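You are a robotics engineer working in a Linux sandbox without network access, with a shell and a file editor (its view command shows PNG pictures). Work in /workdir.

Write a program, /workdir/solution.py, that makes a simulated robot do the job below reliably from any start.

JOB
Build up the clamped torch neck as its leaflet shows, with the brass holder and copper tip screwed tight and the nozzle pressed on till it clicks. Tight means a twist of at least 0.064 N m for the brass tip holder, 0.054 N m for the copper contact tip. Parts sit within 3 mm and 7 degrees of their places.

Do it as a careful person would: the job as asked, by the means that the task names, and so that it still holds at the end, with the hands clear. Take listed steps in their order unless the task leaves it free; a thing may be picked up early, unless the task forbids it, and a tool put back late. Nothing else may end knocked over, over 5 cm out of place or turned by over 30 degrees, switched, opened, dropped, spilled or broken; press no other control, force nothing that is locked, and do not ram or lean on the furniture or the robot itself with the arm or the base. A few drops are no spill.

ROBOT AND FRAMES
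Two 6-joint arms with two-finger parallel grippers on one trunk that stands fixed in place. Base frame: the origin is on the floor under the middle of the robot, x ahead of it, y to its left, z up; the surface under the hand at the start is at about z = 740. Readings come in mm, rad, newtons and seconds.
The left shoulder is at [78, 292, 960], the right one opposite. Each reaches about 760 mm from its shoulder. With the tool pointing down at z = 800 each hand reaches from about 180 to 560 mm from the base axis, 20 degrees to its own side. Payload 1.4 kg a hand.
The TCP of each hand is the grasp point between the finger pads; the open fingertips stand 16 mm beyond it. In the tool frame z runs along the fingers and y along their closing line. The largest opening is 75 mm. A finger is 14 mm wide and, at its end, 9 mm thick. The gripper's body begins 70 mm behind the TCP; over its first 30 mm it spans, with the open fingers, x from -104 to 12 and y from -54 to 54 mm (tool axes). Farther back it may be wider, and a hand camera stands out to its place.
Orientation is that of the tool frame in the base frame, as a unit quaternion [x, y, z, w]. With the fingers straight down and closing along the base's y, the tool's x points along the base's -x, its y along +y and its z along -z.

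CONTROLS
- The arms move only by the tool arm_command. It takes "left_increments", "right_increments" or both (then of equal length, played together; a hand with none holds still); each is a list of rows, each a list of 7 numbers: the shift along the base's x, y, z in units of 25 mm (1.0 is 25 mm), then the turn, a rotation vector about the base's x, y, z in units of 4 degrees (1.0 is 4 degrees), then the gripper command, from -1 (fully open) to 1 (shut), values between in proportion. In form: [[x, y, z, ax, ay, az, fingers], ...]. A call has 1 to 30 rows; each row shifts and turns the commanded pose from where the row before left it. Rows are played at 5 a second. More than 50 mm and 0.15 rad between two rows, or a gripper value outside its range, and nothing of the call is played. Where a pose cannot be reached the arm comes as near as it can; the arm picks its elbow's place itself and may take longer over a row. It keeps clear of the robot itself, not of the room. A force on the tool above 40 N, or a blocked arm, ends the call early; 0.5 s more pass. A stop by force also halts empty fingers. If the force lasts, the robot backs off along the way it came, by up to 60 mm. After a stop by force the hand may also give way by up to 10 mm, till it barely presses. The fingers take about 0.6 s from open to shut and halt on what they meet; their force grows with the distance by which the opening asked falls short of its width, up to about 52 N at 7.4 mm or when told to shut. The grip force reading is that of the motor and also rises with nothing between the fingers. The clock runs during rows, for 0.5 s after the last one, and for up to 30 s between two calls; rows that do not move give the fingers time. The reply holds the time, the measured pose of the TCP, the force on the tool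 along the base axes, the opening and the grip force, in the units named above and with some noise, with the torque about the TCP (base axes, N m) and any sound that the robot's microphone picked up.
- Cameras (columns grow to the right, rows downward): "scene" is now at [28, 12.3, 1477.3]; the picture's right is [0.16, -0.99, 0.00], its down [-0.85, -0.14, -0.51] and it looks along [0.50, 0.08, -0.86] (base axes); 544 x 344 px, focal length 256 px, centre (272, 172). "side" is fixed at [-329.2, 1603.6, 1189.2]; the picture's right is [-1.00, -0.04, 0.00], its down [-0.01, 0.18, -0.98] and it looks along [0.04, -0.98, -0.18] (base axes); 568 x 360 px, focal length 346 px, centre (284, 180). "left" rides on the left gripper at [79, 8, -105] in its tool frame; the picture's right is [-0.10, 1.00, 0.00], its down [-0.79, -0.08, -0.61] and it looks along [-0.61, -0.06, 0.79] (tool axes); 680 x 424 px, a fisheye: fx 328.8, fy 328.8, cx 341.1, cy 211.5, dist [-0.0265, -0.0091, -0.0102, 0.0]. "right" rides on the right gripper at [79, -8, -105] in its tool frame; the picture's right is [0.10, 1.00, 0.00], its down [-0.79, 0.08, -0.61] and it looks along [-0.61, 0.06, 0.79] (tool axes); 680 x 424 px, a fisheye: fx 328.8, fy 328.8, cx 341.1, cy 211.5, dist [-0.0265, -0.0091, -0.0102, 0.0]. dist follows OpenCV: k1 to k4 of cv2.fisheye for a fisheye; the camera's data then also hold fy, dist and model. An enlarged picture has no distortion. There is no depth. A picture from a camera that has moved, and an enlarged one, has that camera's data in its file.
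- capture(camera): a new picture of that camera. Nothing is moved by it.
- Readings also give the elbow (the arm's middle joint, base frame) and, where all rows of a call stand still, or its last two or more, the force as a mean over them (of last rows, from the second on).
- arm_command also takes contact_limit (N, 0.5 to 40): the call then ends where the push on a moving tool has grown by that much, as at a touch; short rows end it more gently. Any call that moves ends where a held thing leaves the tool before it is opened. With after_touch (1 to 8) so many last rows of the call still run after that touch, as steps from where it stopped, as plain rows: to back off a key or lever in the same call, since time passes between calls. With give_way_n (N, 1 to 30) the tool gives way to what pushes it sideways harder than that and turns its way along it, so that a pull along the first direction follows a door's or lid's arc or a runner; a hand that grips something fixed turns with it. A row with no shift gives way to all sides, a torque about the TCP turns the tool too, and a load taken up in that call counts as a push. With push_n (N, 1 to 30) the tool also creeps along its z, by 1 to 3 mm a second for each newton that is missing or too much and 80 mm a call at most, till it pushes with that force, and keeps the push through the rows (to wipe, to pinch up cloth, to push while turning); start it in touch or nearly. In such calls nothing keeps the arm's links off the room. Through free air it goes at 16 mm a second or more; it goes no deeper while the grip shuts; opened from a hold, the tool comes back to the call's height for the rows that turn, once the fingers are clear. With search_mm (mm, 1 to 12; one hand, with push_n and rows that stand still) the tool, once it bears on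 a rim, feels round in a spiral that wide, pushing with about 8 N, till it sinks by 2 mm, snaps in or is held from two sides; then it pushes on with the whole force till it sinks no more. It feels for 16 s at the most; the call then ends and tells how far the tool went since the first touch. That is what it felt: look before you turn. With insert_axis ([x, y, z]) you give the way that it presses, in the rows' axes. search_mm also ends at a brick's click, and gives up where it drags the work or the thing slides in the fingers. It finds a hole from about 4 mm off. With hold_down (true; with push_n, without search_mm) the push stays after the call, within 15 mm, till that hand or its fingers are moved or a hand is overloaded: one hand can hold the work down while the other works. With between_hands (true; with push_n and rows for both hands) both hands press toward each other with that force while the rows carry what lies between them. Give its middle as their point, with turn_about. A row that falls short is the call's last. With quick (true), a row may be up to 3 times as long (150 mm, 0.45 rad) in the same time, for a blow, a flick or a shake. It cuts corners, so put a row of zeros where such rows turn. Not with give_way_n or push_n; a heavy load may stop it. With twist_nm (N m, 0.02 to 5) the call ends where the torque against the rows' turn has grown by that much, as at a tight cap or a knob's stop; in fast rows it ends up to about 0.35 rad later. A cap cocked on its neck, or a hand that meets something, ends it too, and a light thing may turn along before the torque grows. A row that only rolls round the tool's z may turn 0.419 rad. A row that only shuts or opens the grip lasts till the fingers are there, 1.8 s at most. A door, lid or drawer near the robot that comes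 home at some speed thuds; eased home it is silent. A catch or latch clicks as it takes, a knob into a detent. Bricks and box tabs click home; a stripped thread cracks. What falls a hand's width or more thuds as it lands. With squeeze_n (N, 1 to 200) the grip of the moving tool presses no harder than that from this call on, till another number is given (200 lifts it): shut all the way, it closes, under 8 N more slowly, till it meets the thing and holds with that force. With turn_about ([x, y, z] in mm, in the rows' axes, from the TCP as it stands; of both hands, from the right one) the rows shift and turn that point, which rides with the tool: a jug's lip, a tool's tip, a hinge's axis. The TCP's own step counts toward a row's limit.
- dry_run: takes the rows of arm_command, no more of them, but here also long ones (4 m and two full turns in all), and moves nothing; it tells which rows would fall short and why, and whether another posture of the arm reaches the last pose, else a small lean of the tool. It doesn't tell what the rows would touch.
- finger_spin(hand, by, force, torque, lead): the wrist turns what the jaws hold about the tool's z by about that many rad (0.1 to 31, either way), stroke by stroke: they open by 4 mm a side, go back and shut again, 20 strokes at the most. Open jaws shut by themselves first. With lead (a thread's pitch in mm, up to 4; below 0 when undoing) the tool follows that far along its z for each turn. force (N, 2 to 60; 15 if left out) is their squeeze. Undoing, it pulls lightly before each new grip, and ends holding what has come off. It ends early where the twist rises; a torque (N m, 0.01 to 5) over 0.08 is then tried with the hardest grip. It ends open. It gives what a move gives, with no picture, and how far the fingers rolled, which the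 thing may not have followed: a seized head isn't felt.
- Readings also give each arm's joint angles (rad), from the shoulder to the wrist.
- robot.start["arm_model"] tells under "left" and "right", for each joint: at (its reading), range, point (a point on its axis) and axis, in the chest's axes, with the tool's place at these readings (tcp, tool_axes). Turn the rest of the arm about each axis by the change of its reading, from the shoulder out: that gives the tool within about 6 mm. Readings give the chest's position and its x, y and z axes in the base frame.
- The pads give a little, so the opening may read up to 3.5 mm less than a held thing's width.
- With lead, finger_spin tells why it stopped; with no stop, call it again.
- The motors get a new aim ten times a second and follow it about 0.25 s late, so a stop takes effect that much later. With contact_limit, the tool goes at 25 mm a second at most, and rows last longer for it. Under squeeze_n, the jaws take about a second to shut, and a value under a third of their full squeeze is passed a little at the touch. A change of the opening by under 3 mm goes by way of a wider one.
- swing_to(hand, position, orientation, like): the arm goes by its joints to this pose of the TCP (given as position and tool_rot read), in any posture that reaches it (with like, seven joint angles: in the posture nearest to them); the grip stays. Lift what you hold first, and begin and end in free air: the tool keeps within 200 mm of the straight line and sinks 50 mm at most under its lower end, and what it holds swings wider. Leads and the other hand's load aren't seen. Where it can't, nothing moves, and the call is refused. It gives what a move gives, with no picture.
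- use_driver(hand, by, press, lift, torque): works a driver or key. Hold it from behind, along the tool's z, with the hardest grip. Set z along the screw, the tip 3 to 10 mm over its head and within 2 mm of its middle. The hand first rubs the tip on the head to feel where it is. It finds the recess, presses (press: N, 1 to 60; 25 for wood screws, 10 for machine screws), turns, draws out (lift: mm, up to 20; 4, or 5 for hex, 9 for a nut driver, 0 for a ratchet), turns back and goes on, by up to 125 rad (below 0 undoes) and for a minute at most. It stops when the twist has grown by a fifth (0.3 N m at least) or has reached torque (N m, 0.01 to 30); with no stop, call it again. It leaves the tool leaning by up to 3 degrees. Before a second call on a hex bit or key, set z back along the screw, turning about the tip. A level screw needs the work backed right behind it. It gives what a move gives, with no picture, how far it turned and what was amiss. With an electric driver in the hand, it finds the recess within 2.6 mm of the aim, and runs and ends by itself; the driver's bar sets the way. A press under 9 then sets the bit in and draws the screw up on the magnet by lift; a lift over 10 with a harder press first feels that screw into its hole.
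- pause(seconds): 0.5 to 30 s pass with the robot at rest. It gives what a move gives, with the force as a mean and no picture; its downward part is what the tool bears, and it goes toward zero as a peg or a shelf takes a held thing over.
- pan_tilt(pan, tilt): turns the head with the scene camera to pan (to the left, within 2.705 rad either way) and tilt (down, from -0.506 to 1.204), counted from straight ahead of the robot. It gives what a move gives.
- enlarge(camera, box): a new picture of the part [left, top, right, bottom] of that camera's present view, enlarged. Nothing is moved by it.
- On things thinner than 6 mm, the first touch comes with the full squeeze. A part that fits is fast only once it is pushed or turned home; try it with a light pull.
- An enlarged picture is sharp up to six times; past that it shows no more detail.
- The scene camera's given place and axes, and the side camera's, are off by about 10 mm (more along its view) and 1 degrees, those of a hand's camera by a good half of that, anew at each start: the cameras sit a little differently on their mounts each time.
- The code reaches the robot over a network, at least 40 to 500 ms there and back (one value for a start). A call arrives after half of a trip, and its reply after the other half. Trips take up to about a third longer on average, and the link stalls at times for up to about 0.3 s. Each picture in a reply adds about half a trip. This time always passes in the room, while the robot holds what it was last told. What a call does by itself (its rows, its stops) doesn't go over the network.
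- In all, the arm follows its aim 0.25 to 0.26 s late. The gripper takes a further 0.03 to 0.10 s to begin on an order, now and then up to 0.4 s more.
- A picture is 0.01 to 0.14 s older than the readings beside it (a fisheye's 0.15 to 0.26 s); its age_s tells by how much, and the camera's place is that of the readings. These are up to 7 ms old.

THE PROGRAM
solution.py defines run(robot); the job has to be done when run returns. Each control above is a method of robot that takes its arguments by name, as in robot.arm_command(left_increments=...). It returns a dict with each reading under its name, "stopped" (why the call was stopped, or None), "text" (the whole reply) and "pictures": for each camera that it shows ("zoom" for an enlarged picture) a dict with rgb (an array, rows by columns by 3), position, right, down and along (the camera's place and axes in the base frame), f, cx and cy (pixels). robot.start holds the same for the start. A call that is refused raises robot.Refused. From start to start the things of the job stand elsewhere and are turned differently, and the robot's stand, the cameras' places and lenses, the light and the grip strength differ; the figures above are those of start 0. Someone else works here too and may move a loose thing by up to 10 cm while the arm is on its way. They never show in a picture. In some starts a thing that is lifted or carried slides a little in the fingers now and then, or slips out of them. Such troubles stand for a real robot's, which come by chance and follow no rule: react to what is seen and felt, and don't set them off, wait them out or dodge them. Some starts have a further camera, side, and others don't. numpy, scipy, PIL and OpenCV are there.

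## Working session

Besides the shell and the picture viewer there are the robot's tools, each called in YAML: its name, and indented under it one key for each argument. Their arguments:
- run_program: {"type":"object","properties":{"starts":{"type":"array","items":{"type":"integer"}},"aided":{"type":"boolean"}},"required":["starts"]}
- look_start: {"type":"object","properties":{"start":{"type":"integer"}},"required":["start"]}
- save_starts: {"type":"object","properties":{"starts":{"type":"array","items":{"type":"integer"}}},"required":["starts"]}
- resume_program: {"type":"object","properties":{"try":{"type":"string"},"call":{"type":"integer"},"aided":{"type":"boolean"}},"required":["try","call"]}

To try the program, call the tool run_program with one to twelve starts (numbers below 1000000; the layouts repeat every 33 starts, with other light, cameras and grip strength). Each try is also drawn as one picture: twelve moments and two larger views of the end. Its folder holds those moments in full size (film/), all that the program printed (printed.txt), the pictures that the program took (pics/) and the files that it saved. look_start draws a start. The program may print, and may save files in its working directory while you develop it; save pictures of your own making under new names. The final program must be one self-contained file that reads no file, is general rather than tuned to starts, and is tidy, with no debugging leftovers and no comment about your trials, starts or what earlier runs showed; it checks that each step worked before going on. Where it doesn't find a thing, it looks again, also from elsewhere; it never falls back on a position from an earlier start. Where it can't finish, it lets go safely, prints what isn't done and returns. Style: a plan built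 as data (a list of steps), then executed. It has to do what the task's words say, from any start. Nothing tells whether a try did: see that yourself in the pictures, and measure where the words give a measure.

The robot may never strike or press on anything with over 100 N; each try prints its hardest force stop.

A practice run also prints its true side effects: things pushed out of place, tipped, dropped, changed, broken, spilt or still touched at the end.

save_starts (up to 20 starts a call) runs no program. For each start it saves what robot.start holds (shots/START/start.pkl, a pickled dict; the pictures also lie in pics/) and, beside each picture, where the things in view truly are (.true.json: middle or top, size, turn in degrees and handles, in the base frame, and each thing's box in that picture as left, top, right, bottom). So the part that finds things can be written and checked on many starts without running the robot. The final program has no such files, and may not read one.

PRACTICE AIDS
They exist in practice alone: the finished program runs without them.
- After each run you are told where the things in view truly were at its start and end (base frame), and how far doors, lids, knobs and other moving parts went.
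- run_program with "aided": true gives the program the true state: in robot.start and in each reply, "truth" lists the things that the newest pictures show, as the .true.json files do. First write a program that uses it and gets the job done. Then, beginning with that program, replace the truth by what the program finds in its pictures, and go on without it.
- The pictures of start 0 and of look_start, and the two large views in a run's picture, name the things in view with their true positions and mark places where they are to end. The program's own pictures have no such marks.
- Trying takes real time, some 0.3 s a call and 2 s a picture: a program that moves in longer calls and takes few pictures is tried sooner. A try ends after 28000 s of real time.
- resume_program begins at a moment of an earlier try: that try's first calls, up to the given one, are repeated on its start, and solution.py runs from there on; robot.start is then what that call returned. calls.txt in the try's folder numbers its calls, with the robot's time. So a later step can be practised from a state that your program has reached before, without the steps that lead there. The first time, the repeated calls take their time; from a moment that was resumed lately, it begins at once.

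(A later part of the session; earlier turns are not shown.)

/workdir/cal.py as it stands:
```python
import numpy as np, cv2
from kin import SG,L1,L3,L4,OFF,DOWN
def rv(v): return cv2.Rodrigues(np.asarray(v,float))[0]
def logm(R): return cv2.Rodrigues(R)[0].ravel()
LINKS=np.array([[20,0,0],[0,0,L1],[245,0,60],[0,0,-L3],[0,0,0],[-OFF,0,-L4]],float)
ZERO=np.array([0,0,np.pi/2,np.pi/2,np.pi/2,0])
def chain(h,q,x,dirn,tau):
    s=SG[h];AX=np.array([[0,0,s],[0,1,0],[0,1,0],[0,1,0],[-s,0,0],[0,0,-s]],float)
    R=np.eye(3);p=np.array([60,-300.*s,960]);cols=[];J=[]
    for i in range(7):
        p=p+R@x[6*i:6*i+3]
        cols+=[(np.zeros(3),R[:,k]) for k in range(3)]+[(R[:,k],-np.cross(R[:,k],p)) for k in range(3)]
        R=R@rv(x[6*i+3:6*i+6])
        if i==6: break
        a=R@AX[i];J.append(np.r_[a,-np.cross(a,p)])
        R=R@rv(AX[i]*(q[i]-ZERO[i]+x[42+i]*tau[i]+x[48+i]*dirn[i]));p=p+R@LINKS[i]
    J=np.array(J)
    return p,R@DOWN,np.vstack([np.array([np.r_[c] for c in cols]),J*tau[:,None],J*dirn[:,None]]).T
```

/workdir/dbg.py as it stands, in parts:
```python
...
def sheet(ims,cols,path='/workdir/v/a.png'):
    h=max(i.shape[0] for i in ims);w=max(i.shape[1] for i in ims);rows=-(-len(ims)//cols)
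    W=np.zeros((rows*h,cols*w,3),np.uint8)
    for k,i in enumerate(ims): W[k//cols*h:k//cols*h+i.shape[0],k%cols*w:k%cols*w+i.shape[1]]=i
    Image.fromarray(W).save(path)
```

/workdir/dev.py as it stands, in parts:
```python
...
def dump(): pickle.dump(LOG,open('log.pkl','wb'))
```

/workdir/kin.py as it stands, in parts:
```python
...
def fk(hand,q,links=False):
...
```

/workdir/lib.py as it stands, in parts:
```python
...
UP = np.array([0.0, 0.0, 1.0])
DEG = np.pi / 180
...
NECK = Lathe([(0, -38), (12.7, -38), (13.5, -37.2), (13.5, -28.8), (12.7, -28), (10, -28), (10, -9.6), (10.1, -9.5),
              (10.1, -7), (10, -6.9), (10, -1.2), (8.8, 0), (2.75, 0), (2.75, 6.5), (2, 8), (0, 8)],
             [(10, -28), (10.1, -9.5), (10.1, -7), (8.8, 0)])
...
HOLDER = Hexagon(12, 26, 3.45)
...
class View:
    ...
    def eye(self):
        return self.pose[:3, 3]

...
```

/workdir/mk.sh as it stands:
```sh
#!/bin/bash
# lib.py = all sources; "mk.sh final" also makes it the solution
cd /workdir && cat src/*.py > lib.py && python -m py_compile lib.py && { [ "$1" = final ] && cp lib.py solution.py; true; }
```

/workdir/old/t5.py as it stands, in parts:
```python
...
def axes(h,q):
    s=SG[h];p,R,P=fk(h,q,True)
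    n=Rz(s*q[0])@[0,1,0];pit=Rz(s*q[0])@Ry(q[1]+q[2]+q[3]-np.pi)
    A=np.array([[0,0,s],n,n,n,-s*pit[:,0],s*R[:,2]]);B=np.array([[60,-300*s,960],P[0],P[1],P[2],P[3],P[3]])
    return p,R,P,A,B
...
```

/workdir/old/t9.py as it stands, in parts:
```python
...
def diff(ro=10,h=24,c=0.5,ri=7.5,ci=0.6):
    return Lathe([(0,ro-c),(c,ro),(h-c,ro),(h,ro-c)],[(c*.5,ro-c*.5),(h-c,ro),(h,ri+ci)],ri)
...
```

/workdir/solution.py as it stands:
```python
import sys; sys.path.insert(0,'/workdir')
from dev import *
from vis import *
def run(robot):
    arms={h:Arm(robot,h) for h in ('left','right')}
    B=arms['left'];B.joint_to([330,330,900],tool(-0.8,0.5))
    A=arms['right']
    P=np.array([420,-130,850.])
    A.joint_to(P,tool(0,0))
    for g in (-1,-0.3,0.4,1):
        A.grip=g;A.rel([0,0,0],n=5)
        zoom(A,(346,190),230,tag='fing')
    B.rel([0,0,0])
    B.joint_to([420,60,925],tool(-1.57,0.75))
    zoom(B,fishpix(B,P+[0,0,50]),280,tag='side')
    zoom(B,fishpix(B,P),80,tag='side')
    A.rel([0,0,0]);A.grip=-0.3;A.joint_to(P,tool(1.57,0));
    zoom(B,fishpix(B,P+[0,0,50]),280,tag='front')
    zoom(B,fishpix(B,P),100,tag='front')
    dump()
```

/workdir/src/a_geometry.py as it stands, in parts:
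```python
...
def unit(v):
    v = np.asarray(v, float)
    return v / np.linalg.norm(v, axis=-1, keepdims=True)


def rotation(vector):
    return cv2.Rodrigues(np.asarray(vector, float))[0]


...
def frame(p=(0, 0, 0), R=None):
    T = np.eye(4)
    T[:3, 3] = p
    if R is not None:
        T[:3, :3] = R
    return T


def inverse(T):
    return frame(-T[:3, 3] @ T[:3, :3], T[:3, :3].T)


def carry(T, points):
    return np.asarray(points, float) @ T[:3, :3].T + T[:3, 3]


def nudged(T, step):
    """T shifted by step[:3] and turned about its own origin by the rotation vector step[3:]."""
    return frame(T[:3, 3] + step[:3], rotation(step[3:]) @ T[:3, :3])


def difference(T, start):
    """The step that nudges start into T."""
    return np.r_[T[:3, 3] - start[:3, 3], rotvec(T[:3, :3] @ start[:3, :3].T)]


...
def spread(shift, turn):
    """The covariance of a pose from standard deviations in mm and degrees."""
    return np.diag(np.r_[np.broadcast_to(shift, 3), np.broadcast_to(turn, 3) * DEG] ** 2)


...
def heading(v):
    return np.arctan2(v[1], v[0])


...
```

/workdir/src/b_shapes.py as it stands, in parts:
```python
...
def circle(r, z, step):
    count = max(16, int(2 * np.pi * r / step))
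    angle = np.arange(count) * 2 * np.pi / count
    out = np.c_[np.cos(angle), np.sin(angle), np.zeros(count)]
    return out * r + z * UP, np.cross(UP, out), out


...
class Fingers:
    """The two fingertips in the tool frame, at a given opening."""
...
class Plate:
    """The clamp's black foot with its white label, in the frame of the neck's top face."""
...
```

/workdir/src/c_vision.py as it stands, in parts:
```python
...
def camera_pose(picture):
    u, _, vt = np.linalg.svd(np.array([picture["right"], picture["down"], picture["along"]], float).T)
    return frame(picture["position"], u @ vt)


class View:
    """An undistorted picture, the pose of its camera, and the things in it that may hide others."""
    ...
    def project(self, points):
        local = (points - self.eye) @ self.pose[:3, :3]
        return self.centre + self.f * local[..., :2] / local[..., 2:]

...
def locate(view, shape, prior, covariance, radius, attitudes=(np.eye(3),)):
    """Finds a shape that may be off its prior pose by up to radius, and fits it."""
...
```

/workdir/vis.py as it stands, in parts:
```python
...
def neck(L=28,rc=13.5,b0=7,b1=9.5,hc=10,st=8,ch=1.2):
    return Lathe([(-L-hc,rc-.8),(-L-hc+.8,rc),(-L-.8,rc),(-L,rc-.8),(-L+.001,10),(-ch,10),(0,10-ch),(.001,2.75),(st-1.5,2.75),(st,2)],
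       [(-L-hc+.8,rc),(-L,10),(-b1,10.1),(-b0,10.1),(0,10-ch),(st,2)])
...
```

View /workdir/v/a.png

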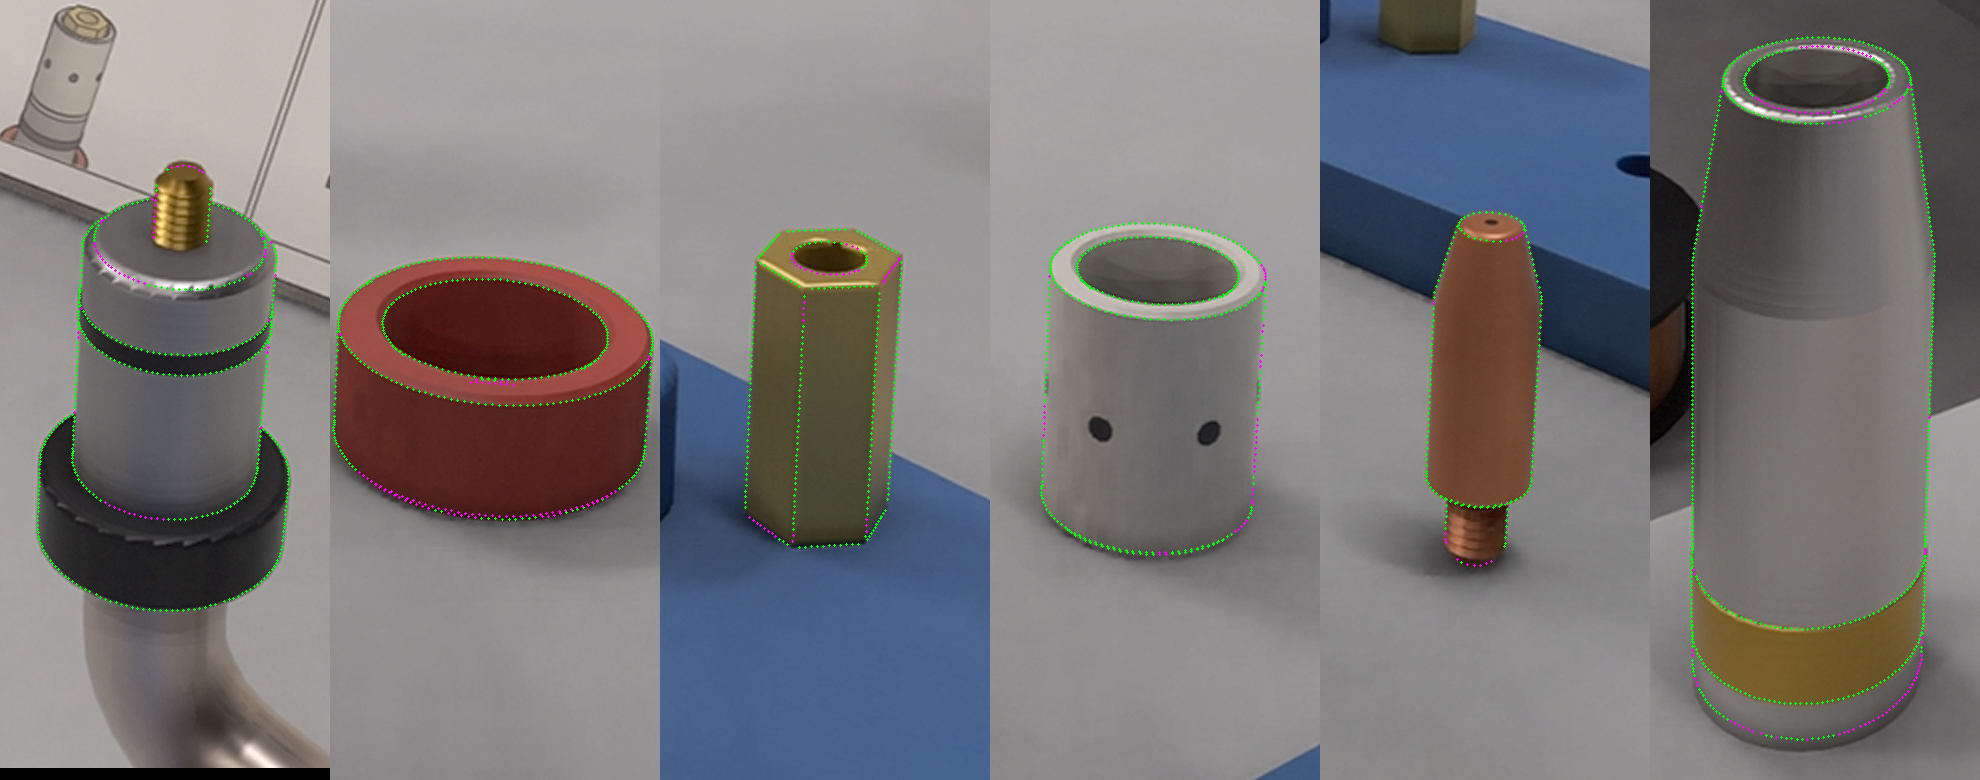

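```bash
cd /workdir && PYTHONPATH=/workdir:/workdir/old python old/t6.py; python - <<'EOF'
import pickle
s=pickle.load(open('/workdir/shots/0/start.pkl','rb'))
print([k for k in s]);print(s['text'][:1500]);p=s['pictures']['right'];print({k:v for k,v in p.items() if k!='rgb'})
EOF
```

```text
['stopped', 'text', 'time', 'left_position', 'left_tool_rot', 'left_force', 'left_wrist_torque', 'left_finger_gap', 'left_grasp_force', 'left_joint angles', 'left_elbow', 'right_position', 'right_tool_rot', 'right_force', 'right_wrist_torque', 'right_finger_gap', 'right_grasp_force', 'right_joint angles', 'right_elbow', 'chest position', 'chest axes', 'head pan, tilt', 'pictures', 'arm_model']
time: 0.0
left_position: [285.5, 174.7, 1025.5]
left_tool_rot: [0.001, 1.0, 0.0, 0.001]
left_force: [-1.2, -0.2, -0.5]
left_wrist_torque: [-0.01, -0.03, 0.01]
left_finger_gap: 74.9
left_grasp_force: 0.0
left_joint angles: [0.438, 0.108, 0.0, 1.531, 1.503, 1.573, 0.435]
left_elbow: [103.4, 281.2, 1221.6]
right_position: [305.9, -300.1, 1025.4]
right_tool_rot: [0.0, 1.0, 0.0, -0.004]
right_force: [0.3, 0.2, -0.7]
right_wrist_torque: [0.01, 0.02, -0.01]
right_finger_gap: 75.1
right_grasp_force: 0.1
right_joint angles: [-0.002, 0.087, 0.0, 1.555, 1.508, 1.571, -0.002]
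right_elbow: [102.6, -301.0, 1226.2]
chest position: [-0.1, 0.2, 959.8]
chest axes: [[1.0, 0.0, 0.0], [0.0, 1.0, 0.0], [0.0, 0.0, 1.0]]
head pan, tilt: [0.162, 1.037]
{'position': array([ 227. , -307. , 1130.7]), 'right': array([-0.098 ,  0.9952,  0.0019]), 'down': array([0.7915, 0.0768, 0.6064]), 'along': array([ 0.6033,  0.0609, -0.7952]), 'f': 328.8, 'cx': 341.1, 'cy': 211.5, 'fy': 328.8, 'dist': array([-0.0265, -0.0091, -0.0102,  0.    ]), 'model': 'fisheye', 'age_s': 0.25}Traceback (most recent call last):
  File "/workdir/old/t6.py", line 2, in <module>
    from cal import chain
  File "/workdir/cal.py", line 1, in <module>
    import numpy as np, cv2
ModuleNotFoundError: No module named 'cv2'
```

```bash
cd /workdir && echo $PYTHONPATH; PYTHONPATH=$PYTHONPATH:/workdir:/workdir/old python old/t6.py
```

```text
006_start0 right mad [0.21 0.26 0.2  0.65 0.52 0.52]
[[-23.66 -14.42  -4.09  -0.3   -0.68   0.04   0.    -0.1 ]
 [  4.82   0.88  -0.97  -0.04  -0.14  -0.     0.04  -0.05]
 [  0.07   0.88   1.8    0.13  -0.26  -0.09  -0.04  -0.01]
 [  2.47   0.88  -1.64  -0.01  -3.71  -0.19  -0.2    0.04]
 [  1.43   0.89   2.62   0.95  -0.08   0.16  -0.22   0.06]
 [  1.44  -0.47   2.09   0.03  -0.05  -1.7   -0.    -0.04]
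 [ -0.4   -0.89   8.34  -0.2    0.33  -0.44   0.     0.  ]]
006_start0 left mad [0.26 0.19 0.19 0.5  0.41 0.45]
[[-0.42  2.43  0.61  0.1  -0.24 -0.19  0.   -0.15]
 [ 1.58 -0.4   0.15  0.04  0.74 -0.   -0.01 -0.04]
 [ 0.2  -0.4   4.1   0.16  0.4   0.19 -0.04 -0.02]
 [ 3.09 -0.39  1.36  0.08  1.33 -0.11 -0.16 -0.01]
 [-0.01 -0.38  1.49  1.35  0.04  0.24 -0.04 -0.02]
 [-0.01 -0.65 -0.89  0.04 -0.18 -2.15 -0.    0.  ]
 [-5.42  0.54 -3.57  0.05  0.72 -0.53  0.    0.  ]]
006_start33 right mad [0.25 0.24 0.21 0.78 0.79 0.69]
[[-27.21  -6.03  -5.2   -0.68  -0.51   0.35   0.    -0.1 ]
 [  2.86  -0.5   -1.26   0.04  -0.28   0.01   0.04   0.02]
 [  0.08  -0.5    1.68   0.23  -0.42  -0.46  -0.09   0.02]
 [  2.15  -0.49  -1.45   0.06  -3.47  -0.24  -0.18  -0.02]
 [  1.53  -0.49   3.35   1.19  -0.08   0.04  -0.09   0.03]
 [  1.53  -2.21   2.51   0.03  -0.02  -2.19  -0.     0.  ]
 [  2.06   1.87  10.04  -0.64   0.14  -0.51   0.     0.  ]]
006_start33 left mad [0.17 0.08 0.26 0.61 0.37 0.3 ]
[[-5.19  7.66 -1.82  0.6  -0.39 -0.65  0.   -0.15]
 [ 4.12  0.38 -0.47  0.24 -0.32 -0.02  0.05 -0.06]
 [-0.74  0.38  8.07 -0.    0.91 -0.12 -0.15 -0.03]
 [ 5.33  0.38  1.96 -0.06  1.92 -0.02 -0.1  -0.02]
 [-0.21  0.38  1.57  1.31  0.05  0.29  0.01 -0.05]
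 [-0.21  0.49 -0.66  0.04 -0.13 -1.64  0.    0.01]
 [ 1.38 -4.02 -2.64 -0.57 -0.06 -0.48  0.    0.  ]]
```

```bash
cd /workdir && cat > src/d_kinematics.py <<'EOF'


# ---------------------------------------------------------------- the arms' kinematics

LIMITS = np.array([[-2.583, 3.019], [-1.535, 2.059], [0.035, 3.054], [-1.535, 1.535], [0.035, 3.106], [-2.059, 2.059]])
LINKS = np.array([[20, 0, 0], [0, 0, 264], [245, 0, 60], [0, 0, -74], [0, 0, 0], [-44, 0, -166.3]])
HOME = np.array([0, 0, 90, 90, 90, 0]) * DEG
STRAIGHT_ELBOW = np.arctan2(60, 245)
FINGERS_DOWN = np.diag([-1.0, 1.0, -1.0])
SHOULDER_PLAY = 0.12 * DEG


def leaning(yaw, lean):
    """Fingers pointing down and, by lean, towards the heading yaw; the closing line is level."""
    return rotation(yaw * UP) @ rotation([0, -lean, 0]) @ FINGERS_DOWN


class Chain:
    """One arm's links, each with a small unknown shift and turn that is learnt from looks at the neck."""

    def __init__(self, side):
        self.sign = 1 if side == "right" else -1
        self.shoulder = np.array([60, -300.0 * self.sign, 960])
        self.axes = np.array([[0, 0, 1], [0, 1, 0], [0, 1, 0], [0, 1, 0], [-1, 0, 0], [0, 0, -1]], float)
        self.axes[[0, 4, 5]] *= self.sign
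        self.errors = np.zeros((7, 6))
        self.doubt = np.tile([5, 5, 5, 0.5 * DEG, 0.5 * DEG, 0.5 * DEG], (7, 1))
        self.doubt[:6, 3:] += 2.5 * DEG * abs(self.axes)
        self.doubt[0, :3], self.doubt[6] = 20, [8, 8, 8, DEG, DEG, DEG]

    def frames(self, q, errors=None):
        """The frame before each joint, and last the tool frame."""
        p, R, frames = self.shoulder, np.eye(3), []
        for k in range(7):
            if errors is not None:
                p, R = p + R @ errors[k, :3], R @ rotation(errors[k, 3:])
            frames.append(frame(p, R if k < 6 else R @ FINGERS_DOWN))
            if k < 6:
                R = R @ rotation(self.axes[k] * (q[k] - HOME[k]))
                p = p + R @ LINKS[k]
        return frames

    def correction(self, q, slack=0.0):
        """What takes a pose as the motors read it to where it truly is."""
        true_q = q - [SHOULDER_PLAY * slack, 0, 0, 0, 0, 0]
        return self.frames(true_q, self.errors)[6] @ inverse(self.frames(q)[6])

    def slopes(self, q, point):
        """How a pose at point, riding on the tool, moves with each link error."""
        frames, columns = self.frames(q, self.errors), []
        frames[6] = frames[6] @ frame(R=FINGERS_DOWN)
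        for T in frames:
            R = T[:3, :3]
            columns.append(np.block([[R, np.cross(R.T, point - T[:3, 3]).T], [np.zeros((3, 3)), R]]))
        return np.hstack(columns)

    def joints(self, T):
        """The joint angles for a pose as the motors read it; beyond reach the elbow's angle falls below straight."""
        wrist = carry(T, [-44, 0, -166.3]) - self.shoulder
        back = rotation(-heading(wrist) * UP)
        hand = back @ T[:3, :3] @ FINGERS_DOWN
        pitch, roll = np.arctan2(hand[0, 2], hand[2, 2]), np.arcsin(np.clip(-hand[1, 2], -1, 1))
        spin = heading((rotation([-roll, 0, 0]) @ rotation([0, -pitch, 0]) @ hand)[:, 0])
        out, up = np.hypot(*wrist[:2]) - 20 + 74 * np.sin(pitch), wrist[2] + 74 * np.cos(pitch)
        span, upper, fore = np.hypot(out, up), LINKS[1, 2], np.linalg.norm(LINKS[2])
        lift = np.arctan2(out, up) - np.arccos(np.clip((span ** 2 + upper ** 2 - fore ** 2) / (2 * span * upper), -1, 1))
        droop = STRAIGHT_ELBOW - np.arctan2(up - upper * np.cos(lift), out - upper * np.sin(lift))
        elbow = droop - lift + np.pi / 2 - max(0, span - upper - fore) / 100
        return np.array([self.sign * heading(wrist), lift, elbow, pitch - droop + np.pi / 2,
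                         np.pi / 2 - self.sign * roll, -self.sign * spin])

    def solve(self, T, slack=0.0, rounds=4):
        """The joint angles and the motors' pose that put the tool truly at T."""
        aim = T
        for _ in range(rounds):
            aim = inverse(self.correction(self.joints(aim), slack)) @ T
        return self.joints(aim), aim


def headroom(q):
    """How far the joints are from their stops, and the elbow from straight, in rad."""
    return min((q - LIMITS[:, 0]).min(), (LIMITS[:, 1] - q).min(), (q[2] - STRAIGHT_ELBOW - 0.2) / 2)
EOF
./mk.sh; cat > t2.py <<'EOF'
from dbg import *
import kin,time
rng=np.random.default_rng(0)
for side in ('left','right'):
    c=Chain(side);e=0
    for i in range(200):
        q=np.array([0,.5,1.4,.6,1.57,0])+rng.uniform(-.6,.6,6)
        T=c.frames(q)[6];p,R=kin.fk(side,q);e=max(e,abs(T-frame(p,R)).max(),abs(c.joints(T)-q).max())
    print(e)
    c.errors=rng.normal(size=(7,6))*c.doubt
    t=time.time();q2,aim=c.solve(T);print(time.time()-t,difference(c.correction(q2)@aim,T))
    X=c.frames(q,c.errors)[6]@frame([10,20,30]);J=c.slopes(q,X[:3,3]);d=rng.normal(size=(7,6))*c.doubt*.01
    print(J@d.ravel(),difference(c.frames(q,c.errors+d)[6]@frame([10,20,30]),X))
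c=Chain('left')
for q in ([-1.45,-.5,1.6,1.3,1.57,0],[-1.45,-.7,1.8,1.3,1.57,0],[-1.45,-.6,1.5,1.45,1.57,0],[-1.45,-.4,1.5,1.45,1.57,0]):
    print([f[:3,3].round() for f in c.frames(np.array(q))[2:]])
EOF
python t2.py
```

```text
4.547473508864641e-13
0.002344846725463867 [ 0. -0. -0.  0. -0. -0.]
[-0.01 -0.32 -0.82  0.    0.   -0.  ] [-0.01 -0.31 -0.82  0.    0.   -0.  ]
3.410605131648481e-13
0.0020818710327148438 [-0.01 -0.02 -0.    0.   -0.    0.  ]
[-0.08 -0.85 -0.18  0.    0.   -0.  ] [-0.08 -0.85 -0.18  0.    0.   -0.  ]
[array([  47.,  194., 1192.]), array([  70.,  384., 1356.]), array([  76.,  434., 1302.]), array([  76.,  434., 1302.]), array([  86.,  513., 1149.])]
[array([  42.,  151., 1162.]), array([  65.,  341., 1327.]), array([  71.,  390., 1272.]), array([  71.,  390., 1272.]), array([  81.,  470., 1120.])]
[array([  44.,  172., 1178.]), array([  63.,  325., 1377.]), array([  69.,  378., 1325.]), array([  69.,  378., 1325.]), array([  80.,  464., 1177.])]
[array([  50.,  218., 1203.]), array([  73.,  408., 1368.]), array([  78.,  449., 1306.]), array([  78.,  449., 1306.]), array([  85.,  504., 1144.])]
```

```bash
cd /workdir && cat > src/e_bench.py <<'EOF'


# ---------------------------------------------------------------- the bench, and what the hand must keep clear of

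TABLE, NECK_HEIGHT, BOARD_THICKNESS = 740.0, 145.0, 12.0


class Trouble(Exception):
    """A step did not work out."""


class Part:
    """A part of the torch. Its frame sits in the middle of its lower end, with z along its axis."""

    def __init__(self, name, shape, width, length, reversible, seat, band):
        self.name, self.shape, self.width, self.length, self.reversible = name, shape, width, length, reversible
        self.seat = seat        # height of its lower end over the neck's top face, once fitted
        self.band = band        # the stretch of its length that can be gripped
        self.radius = width / 2 / (np.cos(30 * DEG) if shape is HOLDER else 1)
        self.pose = None        # where it was last seen
        self.mounted = False

    def middle(self, pose=None):
        return carry(self.pose if pose is None else pose, [0, 0, self.length / 2])

    def ends(self, pose):
        return carry(pose, [[0, 0, 0], [0, 0, self.length]])

    def spheres(self):
        size = min(self.radius, self.length / 2, 6.0)
        rim = circle(1, 0, 1)[2][::2] * (self.radius - size)
        heights = np.linspace(size, self.length - size, int(self.length / 10) + 2)
        return np.array([np.r_[p + z * UP, size] for z in heights for p in rim])


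def hand_spheres(gap, sign):
    """Spheres (x, y, z, radius) that fill the fingers, the gripper's body and its camera, in the tool frame."""
    rows = ((14.5, 1.6, (5.5, 0.5, -4)), (10, 2.1, (5, -2, -8)), (4, 2.7, (4.5, -4, -13)), (-4, 3.4, (4, -4, -12, -21)),
            (-14, 4.5, (3, -6, -16, -30)), (-28, 7.5, (0, -12, -26, -41)), (-44, 11, (-3, -20, -38, -54)),
            (-60, 13, (-4, -24, -44, -66)))
    spheres = [(x, side * (gap / 2 + r), z, r) for z, r, xs in rows for x in xs for side in (1, -1)]
    spheres += [(x, y, z, 19) for x in np.linspace(-88, -4, 5) for y in np.linspace(-38, 38, 4) for z in (-86, -112)]
    spheres += [(84, -8 * sign, -112, 24), (50, 0, -125, 22), (20, 0, -125, 24), (-44, 0, -160, 48)]
    return np.array(spheres, float)


def to_box(points, pose, half):
    beyond = abs(carry(inverse(pose), points)) - half
    return np.linalg.norm(np.maximum(beyond, 0), axis=1) + np.minimum(beyond.max(1), 0)


def to_cylinder(points, pose, radius, low, high):
    local = carry(inverse(pose), points)
    beyond = np.c_[np.hypot(local[:, 0], local[:, 1]) - radius, np.maximum(low - local[:, 2], local[:, 2] - high)]
    return np.linalg.norm(np.maximum(beyond, 0), axis=1) + np.minimum(beyond.max(1), 0)


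def to_rod(points, a, b, radius):
    a, along = np.array(a), np.subtract(b, a)
    nearest = a + np.clip((points - a) @ along / (along @ along), 0, 1)[:, None] * along
    return np.linalg.norm(points - nearest, axis=1) - radius


class Bench:
    """What is known of the bench: the neck's frame (x towards the leaflet), the peg board and the parts."""
    PEGS = ((-128, 10.5), (0, 10), (64, 7), (128, 3))

    def __init__(self, parts):
        self.parts, self.neck, self.board = parts, None, None

    def stack(self):
        """The neck and the parts on it, as (shape, pose)."""
        return [(NECK, self.neck)] + [(part.shape, part.pose) for part in self.parts if part.mounted]

    def distances(self, points, ignore=()):
        """The distance of each point from the nearest solid thing."""
        local = carry(inverse(self.neck), points)
        found = [points[:, 2] - TABLE, to_box(points, frame([0, 0, 460]), [150, 400, 460]),
                 to_box(local, frame(Plate.CENTRE + 6 * UP), np.r_[Plate.HALF, 6])]
        found += [to_rod(local, *rod) for rod in (Plate.BODY[0], Plate.BODY[1], Plate.BODY[3])]
        if NECK not in ignore:
            found += [to_cylinder(local, frame(), r, -52, top) for r, top in ((13.5, -28), (10, 0), (3, 8))]
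        if self.board is not None:
            found.append(to_box(points, self.board, [160, 28, BOARD_THICKNESS]))
            found += [to_cylinder(points, self.board @ frame([x, 0, 0]), r, 0, 26) for x, r in self.PEGS]
        found += [to_cylinder(points, part.pose, part.radius, 0, part.length)
                  for part in self.parts if part.pose is not None and part.shape not in ignore]
        return np.min(found, 0)

    def clearance(self, spheres, ignore=()):
        return (self.distances(spheres[:, :3], ignore) - spheres[:, 3]).min()

    def intrusion(self, spheres):
        """How deep spheres reach into the bench's back row, where the leaflet and the welding sets stand."""
        x, y, z = carry(inverse(self.neck), spheres[:, :3]).T
        height, r = z + NECK_HEIGHT, spheres[:, 3]
        leaflet = np.minimum(x - 75 - 0.45 * height, 275 - height) + r
        welders = np.min([x - 20, -250 - y, 320 - height], 0) + r
        return max(0.0, leaflet.max(), welders.max())


def placed(spheres, pose):
    return np.c_[carry(pose, spheres[:, :3]), spheres[:, 3]]
EOF
cat > src/f_arm.py <<'EOF'


# ---------------------------------------------------------------- one arm with its hand and camera

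PARKED = np.array([-1.45, -0.3, 1.55, 1.45, 1.57, 0.0])
WIDE_OPEN = 75.0


def quaternion_matrix(quaternion):
    x, y, z, w = unit(quaternion)
    cross = np.array([[0, -z, y], [z, 0, -x], [-y, x, 0]])
    return np.eye(3) + 2 * w * cross + 2 * cross @ cross


class Link:
    """The robot's controls, keeping the newest readings."""

    def __init__(self, robot):
        self.robot, self.readings = robot, dict(robot.start)

    def call(self, control, **arguments):
        try:
            reply = getattr(self.robot, control)(**arguments)
        except self.robot.Refused as refusal:
            raise Trouble(f"{control} was refused: {refusal}") from None
        self.readings.update(reply)
        return reply


class Arm:
    """Moves the point between the fingers to true poses, and takes pictures whose true poses are known."""

    def __init__(self, link, side, bench):
        self.link, self.side, self.bench, self.chain = link, side, bench, Chain(side)
        self.lens = link.readings["pictures"][side]
        self.mount = inverse(self.motor_pose) @ camera_pose(self.lens)
        self.fingers = frame()      # the fingers' true frame in the tool frame, as the camera sees them
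        self.slack = 0.0            # which side of its play the shoulder is on, -1 to 1
        self.opening = WIDE_OPEN    # the opening asked for
        self.sightings = []
        self.load, self.hold = None, None   # the part in the hand and its pose in the fingers' frame

    def read(self, name):
        return np.array(self.link.readings[f"{self.side}_{name}"], float)

    @property
    def q(self):
        return np.delete(self.read("joint angles"), 2)

    @property
    def gap(self):
        return float(self.read("finger_gap"))

    @property
    def motor_pose(self):
        return frame(self.read("position"), quaternion_matrix(self.read("tool_rot")))

    @property
    def pose(self):
        return self.chain.correction(self.q, self.slack) @ self.motor_pose @ self.fingers

    @property
    def camera(self):
        return self.pose @ inverse(self.fingers) @ self.mount

    def joints_for(self, pose):
        return self.chain.solve(pose @ inverse(self.fingers), rounds=3)[0]

    def reach(self, pose):
        return headroom(self.joints_for(pose))

    def spheres(self, pose, opening=None):
        return placed(hand_spheres(self.gap if opening is None else opening, self.chain.sign), pose)

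    # -- moving

    def rows(self, aims):
        steps = [difference(b, a) for a, b in zip([self.motor_pose] + aims, aims)]
        grip = float(np.clip(1 - 2 * self.opening / WIDE_OPEN, -1, 1))
        return [[*map(float, step[:3] / 25), *map(float, step[3:] / (4 * DEG)), grip] for step in steps]

    def play(self, aims, **options):
        """Sends the motors through these poses, a row each; gives the last reply."""
        rows = self.rows(aims)
        shoulder = [self.q[0]] + [self.chain.joints(aim)[0] for aim in aims]
        for first in range(0, len(rows), 30):
            reply = self.link.call("arm_command", **{f"{self.side}_increments": rows[first:first + 30]}, **options)
            if reply["stopped"]:
                shoulder = shoulder[:1]
                break
        for turn in np.diff(shoulder[:max(1, len(shoulder) - 1)] + [self.q[0]]):
            self.slack = float(np.clip(self.slack + turn / SHOULDER_PLAY, -1, 1))
        return reply

    def follow(self, poses, **options):
        aims, slack, shoulder = [], self.slack, self.q[0]
        for pose in poses:
            turn = self.chain.solve(pose @ inverse(self.fingers), slack)[0][0] - shoulder
            slack, shoulder = float(np.clip(slack + turn / SHOULDER_PLAY, -1, 1)), shoulder + turn
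            aims.append(self.chain.solve(pose @ inverse(self.fingers), slack)[1])
        return self.play(aims, **options)

    def line(self, goal, step=15.0, **options):
        start = self.pose
        way = difference(goal, start)
        count = int(max(np.linalg.norm(way[:3]) / step, np.linalg.norm(way[3:]) / 0.1)) + 1
        return self.follow([nudged(start, way * k / count) for k in range(1, count + 1)], **options)

    def settle(self, goal, tolerance=0.4, tries=4):
        """Nudges the hand till the readings put it at the goal."""
        for _ in range(tries):
            miss = difference(goal, self.pose)
            if np.linalg.norm(miss[:3]) < tolerance and np.linalg.norm(miss[3:]) < 1.5 * tolerance * DEG:
                return
            self.line(goal)

    def stay(self, count=1, **options):
        return self.play([self.motor_pose] * count, **options)

    def open(self, opening):
        self.opening = opening
        return self.stay(3)

    def shut(self, squeeze):
        self.opening = 0.0
        return self.stay(7, squeeze_n=squeeze)

    def joint_path(self, corners):
        path = []
        for a, b in zip([self.q] + corners, corners):
            count = int(max(abs(b - a).max() / 0.09, abs((b - a)[:3]).sum() / 0.065, abs((b - a)[1:4].sum()) / 0.08)) + 1
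            path += [a + (b - a) * k / count for k in range(1, count + 1)]
        return path

    def body(self, q):
        """Spheres of the forearm, the hand and its load at these joint angles."""
        frames = self.chain.frames(q, self.chain.errors)
        pose = frames[6] @ self.fingers
        spheres = [self.spheres(pose), np.c_[np.linspace(frames[2][:3, 3], frames[3][:3, 3], 5), np.full(5, 50)]]
        if self.load is not None:
            spheres.append(placed(self.load.spheres(), pose @ self.hold))
        return np.vstack(spheres)

    def risk(self, path, margin):
        """How much closer than its ends allow, or than the margin, a path comes to things."""
        bodies = [self.body(q) for q in [self.q] + path]
        room = np.array([self.bench.clearance(body) for body in bodies])
        depth = np.array([self.bench.intrusion(body) for body in bodies])
        rank = np.arange(len(bodies))
        wanted = np.minimum(margin, np.minimum(room[0] + 3 * rank, room[-1] + 3 * rank[::-1]))
        return max((wanted - room).max(), depth.max() - max(depth[0], depth[-1]))

    def travel(self, goal, margin=22.0):
        """Goes to a pose, or to six joint angles, by a way that is clear of everything known."""
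        end = self.joints_for(goal) if np.ndim(goal) == 2 else np.array(goal)
        if headroom(end) < 0:
            raise Trouble(f"the {self.side} arm cannot reach there")
        random = np.random.default_rng(len(self.sightings))
        ways = [[end]]
        for lift in (0.15, 0.3, 0.5):
            above = [q - lift * np.array([0, 1, 0, -0.6, 0, 0]) for q in (self.q, end)]
            ways += [[above[0], end], [above[1], end], above + [end]]
        for _ in range(60):
            ways.append([q + random.normal([0, -0.25, 0, 0, 0, 0], 0.25) for q in (self.q, end)] + [end])
        for way in ways:
            path = self.joint_path(way)
            if min(map(headroom, way)) >= 0 and self.risk(path, margin) < 1.0:
                aims = [self.chain.frames(q)[6] for q in path]
                if self.possible(aims):
                    reply = self.play(aims)
                    if reply["stopped"]:
                        raise Trouble(f"the {self.side} arm was stopped on its way: {reply['stopped']}")
                    return
        raise Trouble(f"no clear way for the {self.side} arm")

    def possible(self, aims):
        """Whether the robot expects to get through these poses without meeting itself."""
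        stride = -(-len(aims) // 30)
        rows = self.rows(aims[::-1][::stride][::-1])
        return "short" not in self.link.call("dry_run", **{f"{self.side}_increments": rows})["text"]

    # -- looking

    def pixels(self, points):
        local = carry(inverse(self.camera), points)
        aside = np.linalg.norm(local[:, :2], axis=1, keepdims=True)
        angle = np.minimum(np.arctan2(aside, local[:, 2:]), 1.3)
        bent = angle * (1 + sum(k * angle ** (2 * n + 2) for n, k in enumerate(self.lens["dist"])))
        return [self.lens["cx"], self.lens["cy"]] + self.lens["f"] * bent * local[:, :2] / aside

    def look(self, points, margin):
        """An enlarged picture round these points, with the fingers and the known things as blockers."""
        pixels, size = self.pixels(points), np.array(self.lens["rgb"].shape[1::-1])
        pad = margin * self.lens["f"] / np.linalg.norm(np.mean(points, 0) - self.camera[:3, 3])
        side = np.minimum(max(np.ptp(pixels, axis=0).max() + 2 * pad, 113), size)
        corner = np.clip((pixels.min(0) + pixels.max(0) - side) / 2, 0, size - side)
        picture = self.link.call("enlarge", camera=self.side, box=[int(n) for n in (*corner, *(corner + side))])
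        picture = picture["pictures"]["zoom"]
        blockers = [(Fingers(self.gap), self.pose)] + self.bench.stack()
        if self.load is not None:
            blockers.append((self.load.shape, self.pose @ self.hold))
        return View(picture, self.chain.correction(self.q, self.slack) @ camera_pose(picture), blockers)

    def find_fingers(self):
        """Measures where the fingertips are from the camera; gives how well they were seen."""
        view = self.look(carry(self.pose, [[0, s * (self.gap / 2 + 8), z] for s in (1, -1) for z in (16, -25)]), 12)
        view.blockers = []
        fit = locate(view, Fingers(self.gap), self.pose, spread(6, 0.3), 12)
        if fit.score > 0.45:
            self.fingers = self.fingers @ inverse(self.pose) @ fit.pose
        return fit.score

    def learn(self, view, fit):
        """Takes in a sighting of the neck and solves for the link errors anew."""
        noise = np.linalg.inv(fit.information + np.linalg.inv(spread(50, 30))) + spread(0.45, 0.18)
        on_tool = inverse(self.chain.correction(self.q, self.slack) @ self.chain.frames(self.q)[6]) @ fit.pose
        self.sightings.append((self.q - [SHOULDER_PLAY * self.slack, 0, 0, 0, 0, 0], on_tool, np.linalg.inv(noise)))
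        chain, stiffness = self.chain, np.diag(self.chain.doubt.ravel() ** -2.0)
        for attempt in range(4):
            normal, pull = stiffness.copy(), -stiffness @ chain.errors.ravel()
            for q, on_tool, weight in self.sightings:
                seen = chain.frames(q, chain.errors)[6] @ on_tool
                miss, slopes = difference(self.bench.neck, seen), chain.slopes(q, seen[:3, 3])
                weight = weight / (1 + (miss @ weight @ miss / 15 if attempt > 1 else 0))
                normal, pull = normal + slopes.T @ weight @ slopes, pull + slopes.T @ weight @ miss
            chain.errors = chain.errors + np.linalg.solve(normal, pull).reshape(7, 6)
        self.uncertainty = np.linalg.inv(normal)
EOF
./mk.sh
cat > solution.py <<'EOF'
import sys; sys.path.insert(0,'/workdir')
from dbg import *
def run(robot):
    link=Link(robot);bench=Bench([]);bench.neck=frame([558,-25,885])
    A=Arm(link,'right',bench);B=Arm(link,'left',bench)
    r=link.call('dry_run',right_increments=A.rows([A.chain.frames(q)[6] for q in A.joint_path([PARKED])]));print({k:v for k,v in r.items()})
    r=link.call('dry_run',right_increments=[[0,8,0,0,0,0,-1]]*3);print(r['text'])
    r=link.call('dry_run',right_increments=[[8,0,0,0,0,0,-1]]*3);print(r['text'])
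    for a in (A,B): r=a.play([a.chain.frames(q)[6] for q in a.joint_path([PARKED])]);print(a.q,r['stopped'])
    print(r['text'])
    link.call('pan_tilt',pan=0,tilt=1.0)
    link.call('capture',camera='scene');link.call('capture',camera='side')
    T=frame([400,250,900],leaning(0,35*DEG))
    B.play([B.chain.frames(q)[6] for q in B.joint_path([B.joints_for(T)])])
    r=link.call('capture',camera='side');p=r['pictures']['side'];v=View(p,camera_pose(p));c=v.project(np.array([320,250,980.]))
    r=link.call('enlarge',camera='side',box=[int(c[0]-60),int(c[1]-45),int(c[0]+60),int(c[1]+45)]);print(list(r))
    pickle.dump((r['pictures']['zoom'],B.pose,B.q),open('side.pkl','wb'))
EOF
```

```text
(no output)
```

run_program:
  starts: [0]
  aided: true

```text
start 0: the program ran to its end; ended at 27 s after 13 calls; force stops 0; side effects: none; picture: runs/009_start0/film.png
truly, at the start (base frame, mm): insulator ring middle [408.0, 93.0, 746.0], turned -136.0 degrees; gas diffuser middle [459.0, 75.0, 752.0], turned -45.0 degrees; brass tip holder middle [443.0, -22.0, 765.0], turned -133.0 degrees; copper contact tip middle [357.0, -93.0, 757.0], turned 73.0 degrees; conical nozzle middle [393.0, 172.0, 778.0], turned 147.0 degrees; yellow control lead middle [407.0, -370.0, 745.0]; blue peg board middle [421.0, -129.0, 753.0], turned -94.0 degrees; yellow plug middle [523.0, -340.0, 749.0], turned -90.0 degrees; black power lead middle [408.0, -505.0, 746.0]; yellow plug middle [523.0, -400.0, 749.0], turned -90.0 degrees; black plug middle [523.0, -475.0, 751.0], turned -90.0 degrees; black plug middle [523.0, -535.0, 751.0], turned -90.0 degrees
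truly, at the end (base frame, mm): insulator ring middle [408.0, 93.0, 746.0], turned -136.0 degrees; gas diffuser middle [459.0, 75.0, 752.0], turned -45.0 degrees; brass tip holder middle [443.0, -22.0, 765.0], turned -133.0 degrees; copper contact tip middle [357.0, -93.0, 757.0], turned 73.0 degrees; conical nozzle middle [393.0, 172.0, 778.0], turned 147.0 degrees; blue peg board middle [421.0, -129.0, 753.0], turned -94.0 degrees
': 147.0, 'tilt': 0, 'foot_top_z': [740.0, 816.0]}, {'name': 'yellow control lead', 'centre': [407.0, -370.0, 745.0], 'corners': [[339.0, -390.0, 743.0], [494.0, -400.0, 749.0], [494.0, -340.0, 749.0], [339.0, -350.0, 743.0]], 'top_z': 749.0}, {'name': 'blue peg board', 'centre': [421.0, -129.0, 753.0], 'size': [320.0, 56.0, 26.0], 'yaw': -94.0, 'tilt': 0, 'foot_top_z': [740.0, 766.0]}, {'name': 'yellow plug', 'centre': [523.0, -340.0, 749.0], 'size': [18.0, 18.0, 61.0], 'yaw': -90.0, 'tilt': 90, 'foot_top_z': [740.0, 758.0]}, {'name': 'black power lead', 'centre': [408.0, -505.0, 746.0], 'corners': [[343.0, -530.0, 744.0], [494.0, -535.0, 751.0], [494.0, -475.0, 751.0], [344.0, -481.0, 744.0]], 'top_z': 751.0}, {'name': 'yellow plug', 'centre': [523.0, -400.0, 749.0], 'size': [18.0, 18.0, 61.0], 'yaw': -90.0, 'tilt': 90, 'foot_top_z': [740.0, 758.0]}, {'name': 'black plug', 'centre': [523.0, -475.0, 751.0], 'size': [22.0, 22.0, 61.0], 'yaw': -90.0, 'tilt': 90, 'foot_top_z': [740.0, 762.0]}, {'name': 'black plug', 'centre': [523.0, -535.0, 751.0], 'size': [22.0, 22.0, 61.0], 'yaw': -90.0, 'tilt': 90, 'foot_top_z': [740.0, 762.0]}], 'pictures': {}}
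right hand would fall short: row 1, 2, 3 (row 1: joint 4 at its end (1 is at the shoulder); short by 21.0 mm and 0.0 rad; no clear posture reaches the last pose from here)
right hand would fall short: row 1, 2, 3 (row 1: joint 4 at its end (1 is at the shoulder); short by 151.0 mm and 0.0 rad; no clear posture reaches the last pose from here)
[-1.44 -0.3   1.55  1.45  1.57 -0.  ] None
[-1.45 -0.3   1.55  1.45  1.57  0.  ] None
time: 15.5
left_position: [87.0, 515.5, 1110.7]
left_tool_rot: [-0.646, 0.731, 0.146, 0.164]
left_force: [1.3, 2.2, 3.1]
left_wrist_torque: [-0.04, -0.05, -0.06]
left_finger_gap: 74.9
left_grasp_force: 0.1
left_joint angles: [-1.445, -0.304, 0.0, 1.552, 1.452, 1.573, 0.003]
left_elbow: [51.2, 241.2, 1211.0]
right_position: [87.1, -515.9, 1110.8]
right_tool_rot: [0.644, 0.733, -0.146, 0.163]
right_force: [-1.0, -0.6, 0.1]
right_wrist_torque: [-0.02, -0.04, -0.01]
right_finger_gap: 75.1
right_grasp_force: 0.1
right_joint angles: [-1.443, -0.304, 0.0, 1.55, 1.452, 1.574, -0.003]
right_elbow: [51.3, -243.0, 1209.6]
left joints allow a turn about the tool's z of: [2.269, -2.269]
chest position: [-0.1, 0.1, 959.8]
chest axes: [[1.0, 0.0, 0.0], [0.0, 1.0, 0.0], [0.0, 0.0, 1.0]]
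head pan, tilt: [0.162, 1.037]
['stopped', 'text', '4.00 times; it has an f, cx and cy of its own', 'truth', 'pictures']
```

```bash
cd /workdir && head -c 400 runs/009_start0/printed.txt; echo; ls runs/009_start0 runs/009_start0/pics; cat > t2.py <<'EOF'
from dbg import *
p,T,q=pickle.load(open('runs/009_start0/side.pkl','rb'));v=View(p,camera_pose(p))
im=cv2.resize((255*(v.rgb/255.)**.6).astype(np.uint8),None,fx=2,fy=2,interpolation=cv2.INTER_CUBIC);im2=im.copy()
c=Chain('left');fr=c.frames(q)
S=np.vstack([placed(hand_spheres(75,-1),T),np.c_[np.linspace(fr[2][:3,3],fr[3][:3,3],5),np.full(5,50)]])
for s in S:
    uv=v.project(s[:3])*2;r=s[3]*v.f/np.linalg.norm(s[:3]-v.eye)*2
    cv2.circle(im2,(int(uv[0]),int(uv[1])),int(r),(0,255,0),1)
sheet([im,im2],2)
EOF
python t2.py
```

```text
{'stopped': None, 'text': 'every row is in reach', 'every row is in reach': '', 'truth': [{'name': 'insulator ring', 'centre': [408.0, 93.0, 746.0], 'size': [29.0, 29.0, 12.0], 'yaw': -136.0, 'tilt': 0, 'foot_top_z': [740.0, 752.0]}, {'name': 'gas diffuser', 'centre': [459.0, 75.0, 752.0], 'size': [20.0, 20.0, 24.0], 'yaw': -45.0, 'tilt': 0, 'foot_top_z': [740.0, 764.0]}, {'name': 'brass tip holde
runs/009_start0:
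calls.txt
film
film.png
pics
printed.txt
side.pkl
solution.py

runs/009_start0/pics:
000_left.json
000_left.png
000_right.json
000_right.png
000_scene.json
000_scene.png
000_side.json
000_side.png
010_scene.json
010_scene.png
011_side.json
011_side.png
015_side.json
015_side.png
016_zoom.json
016_zoom.png
```

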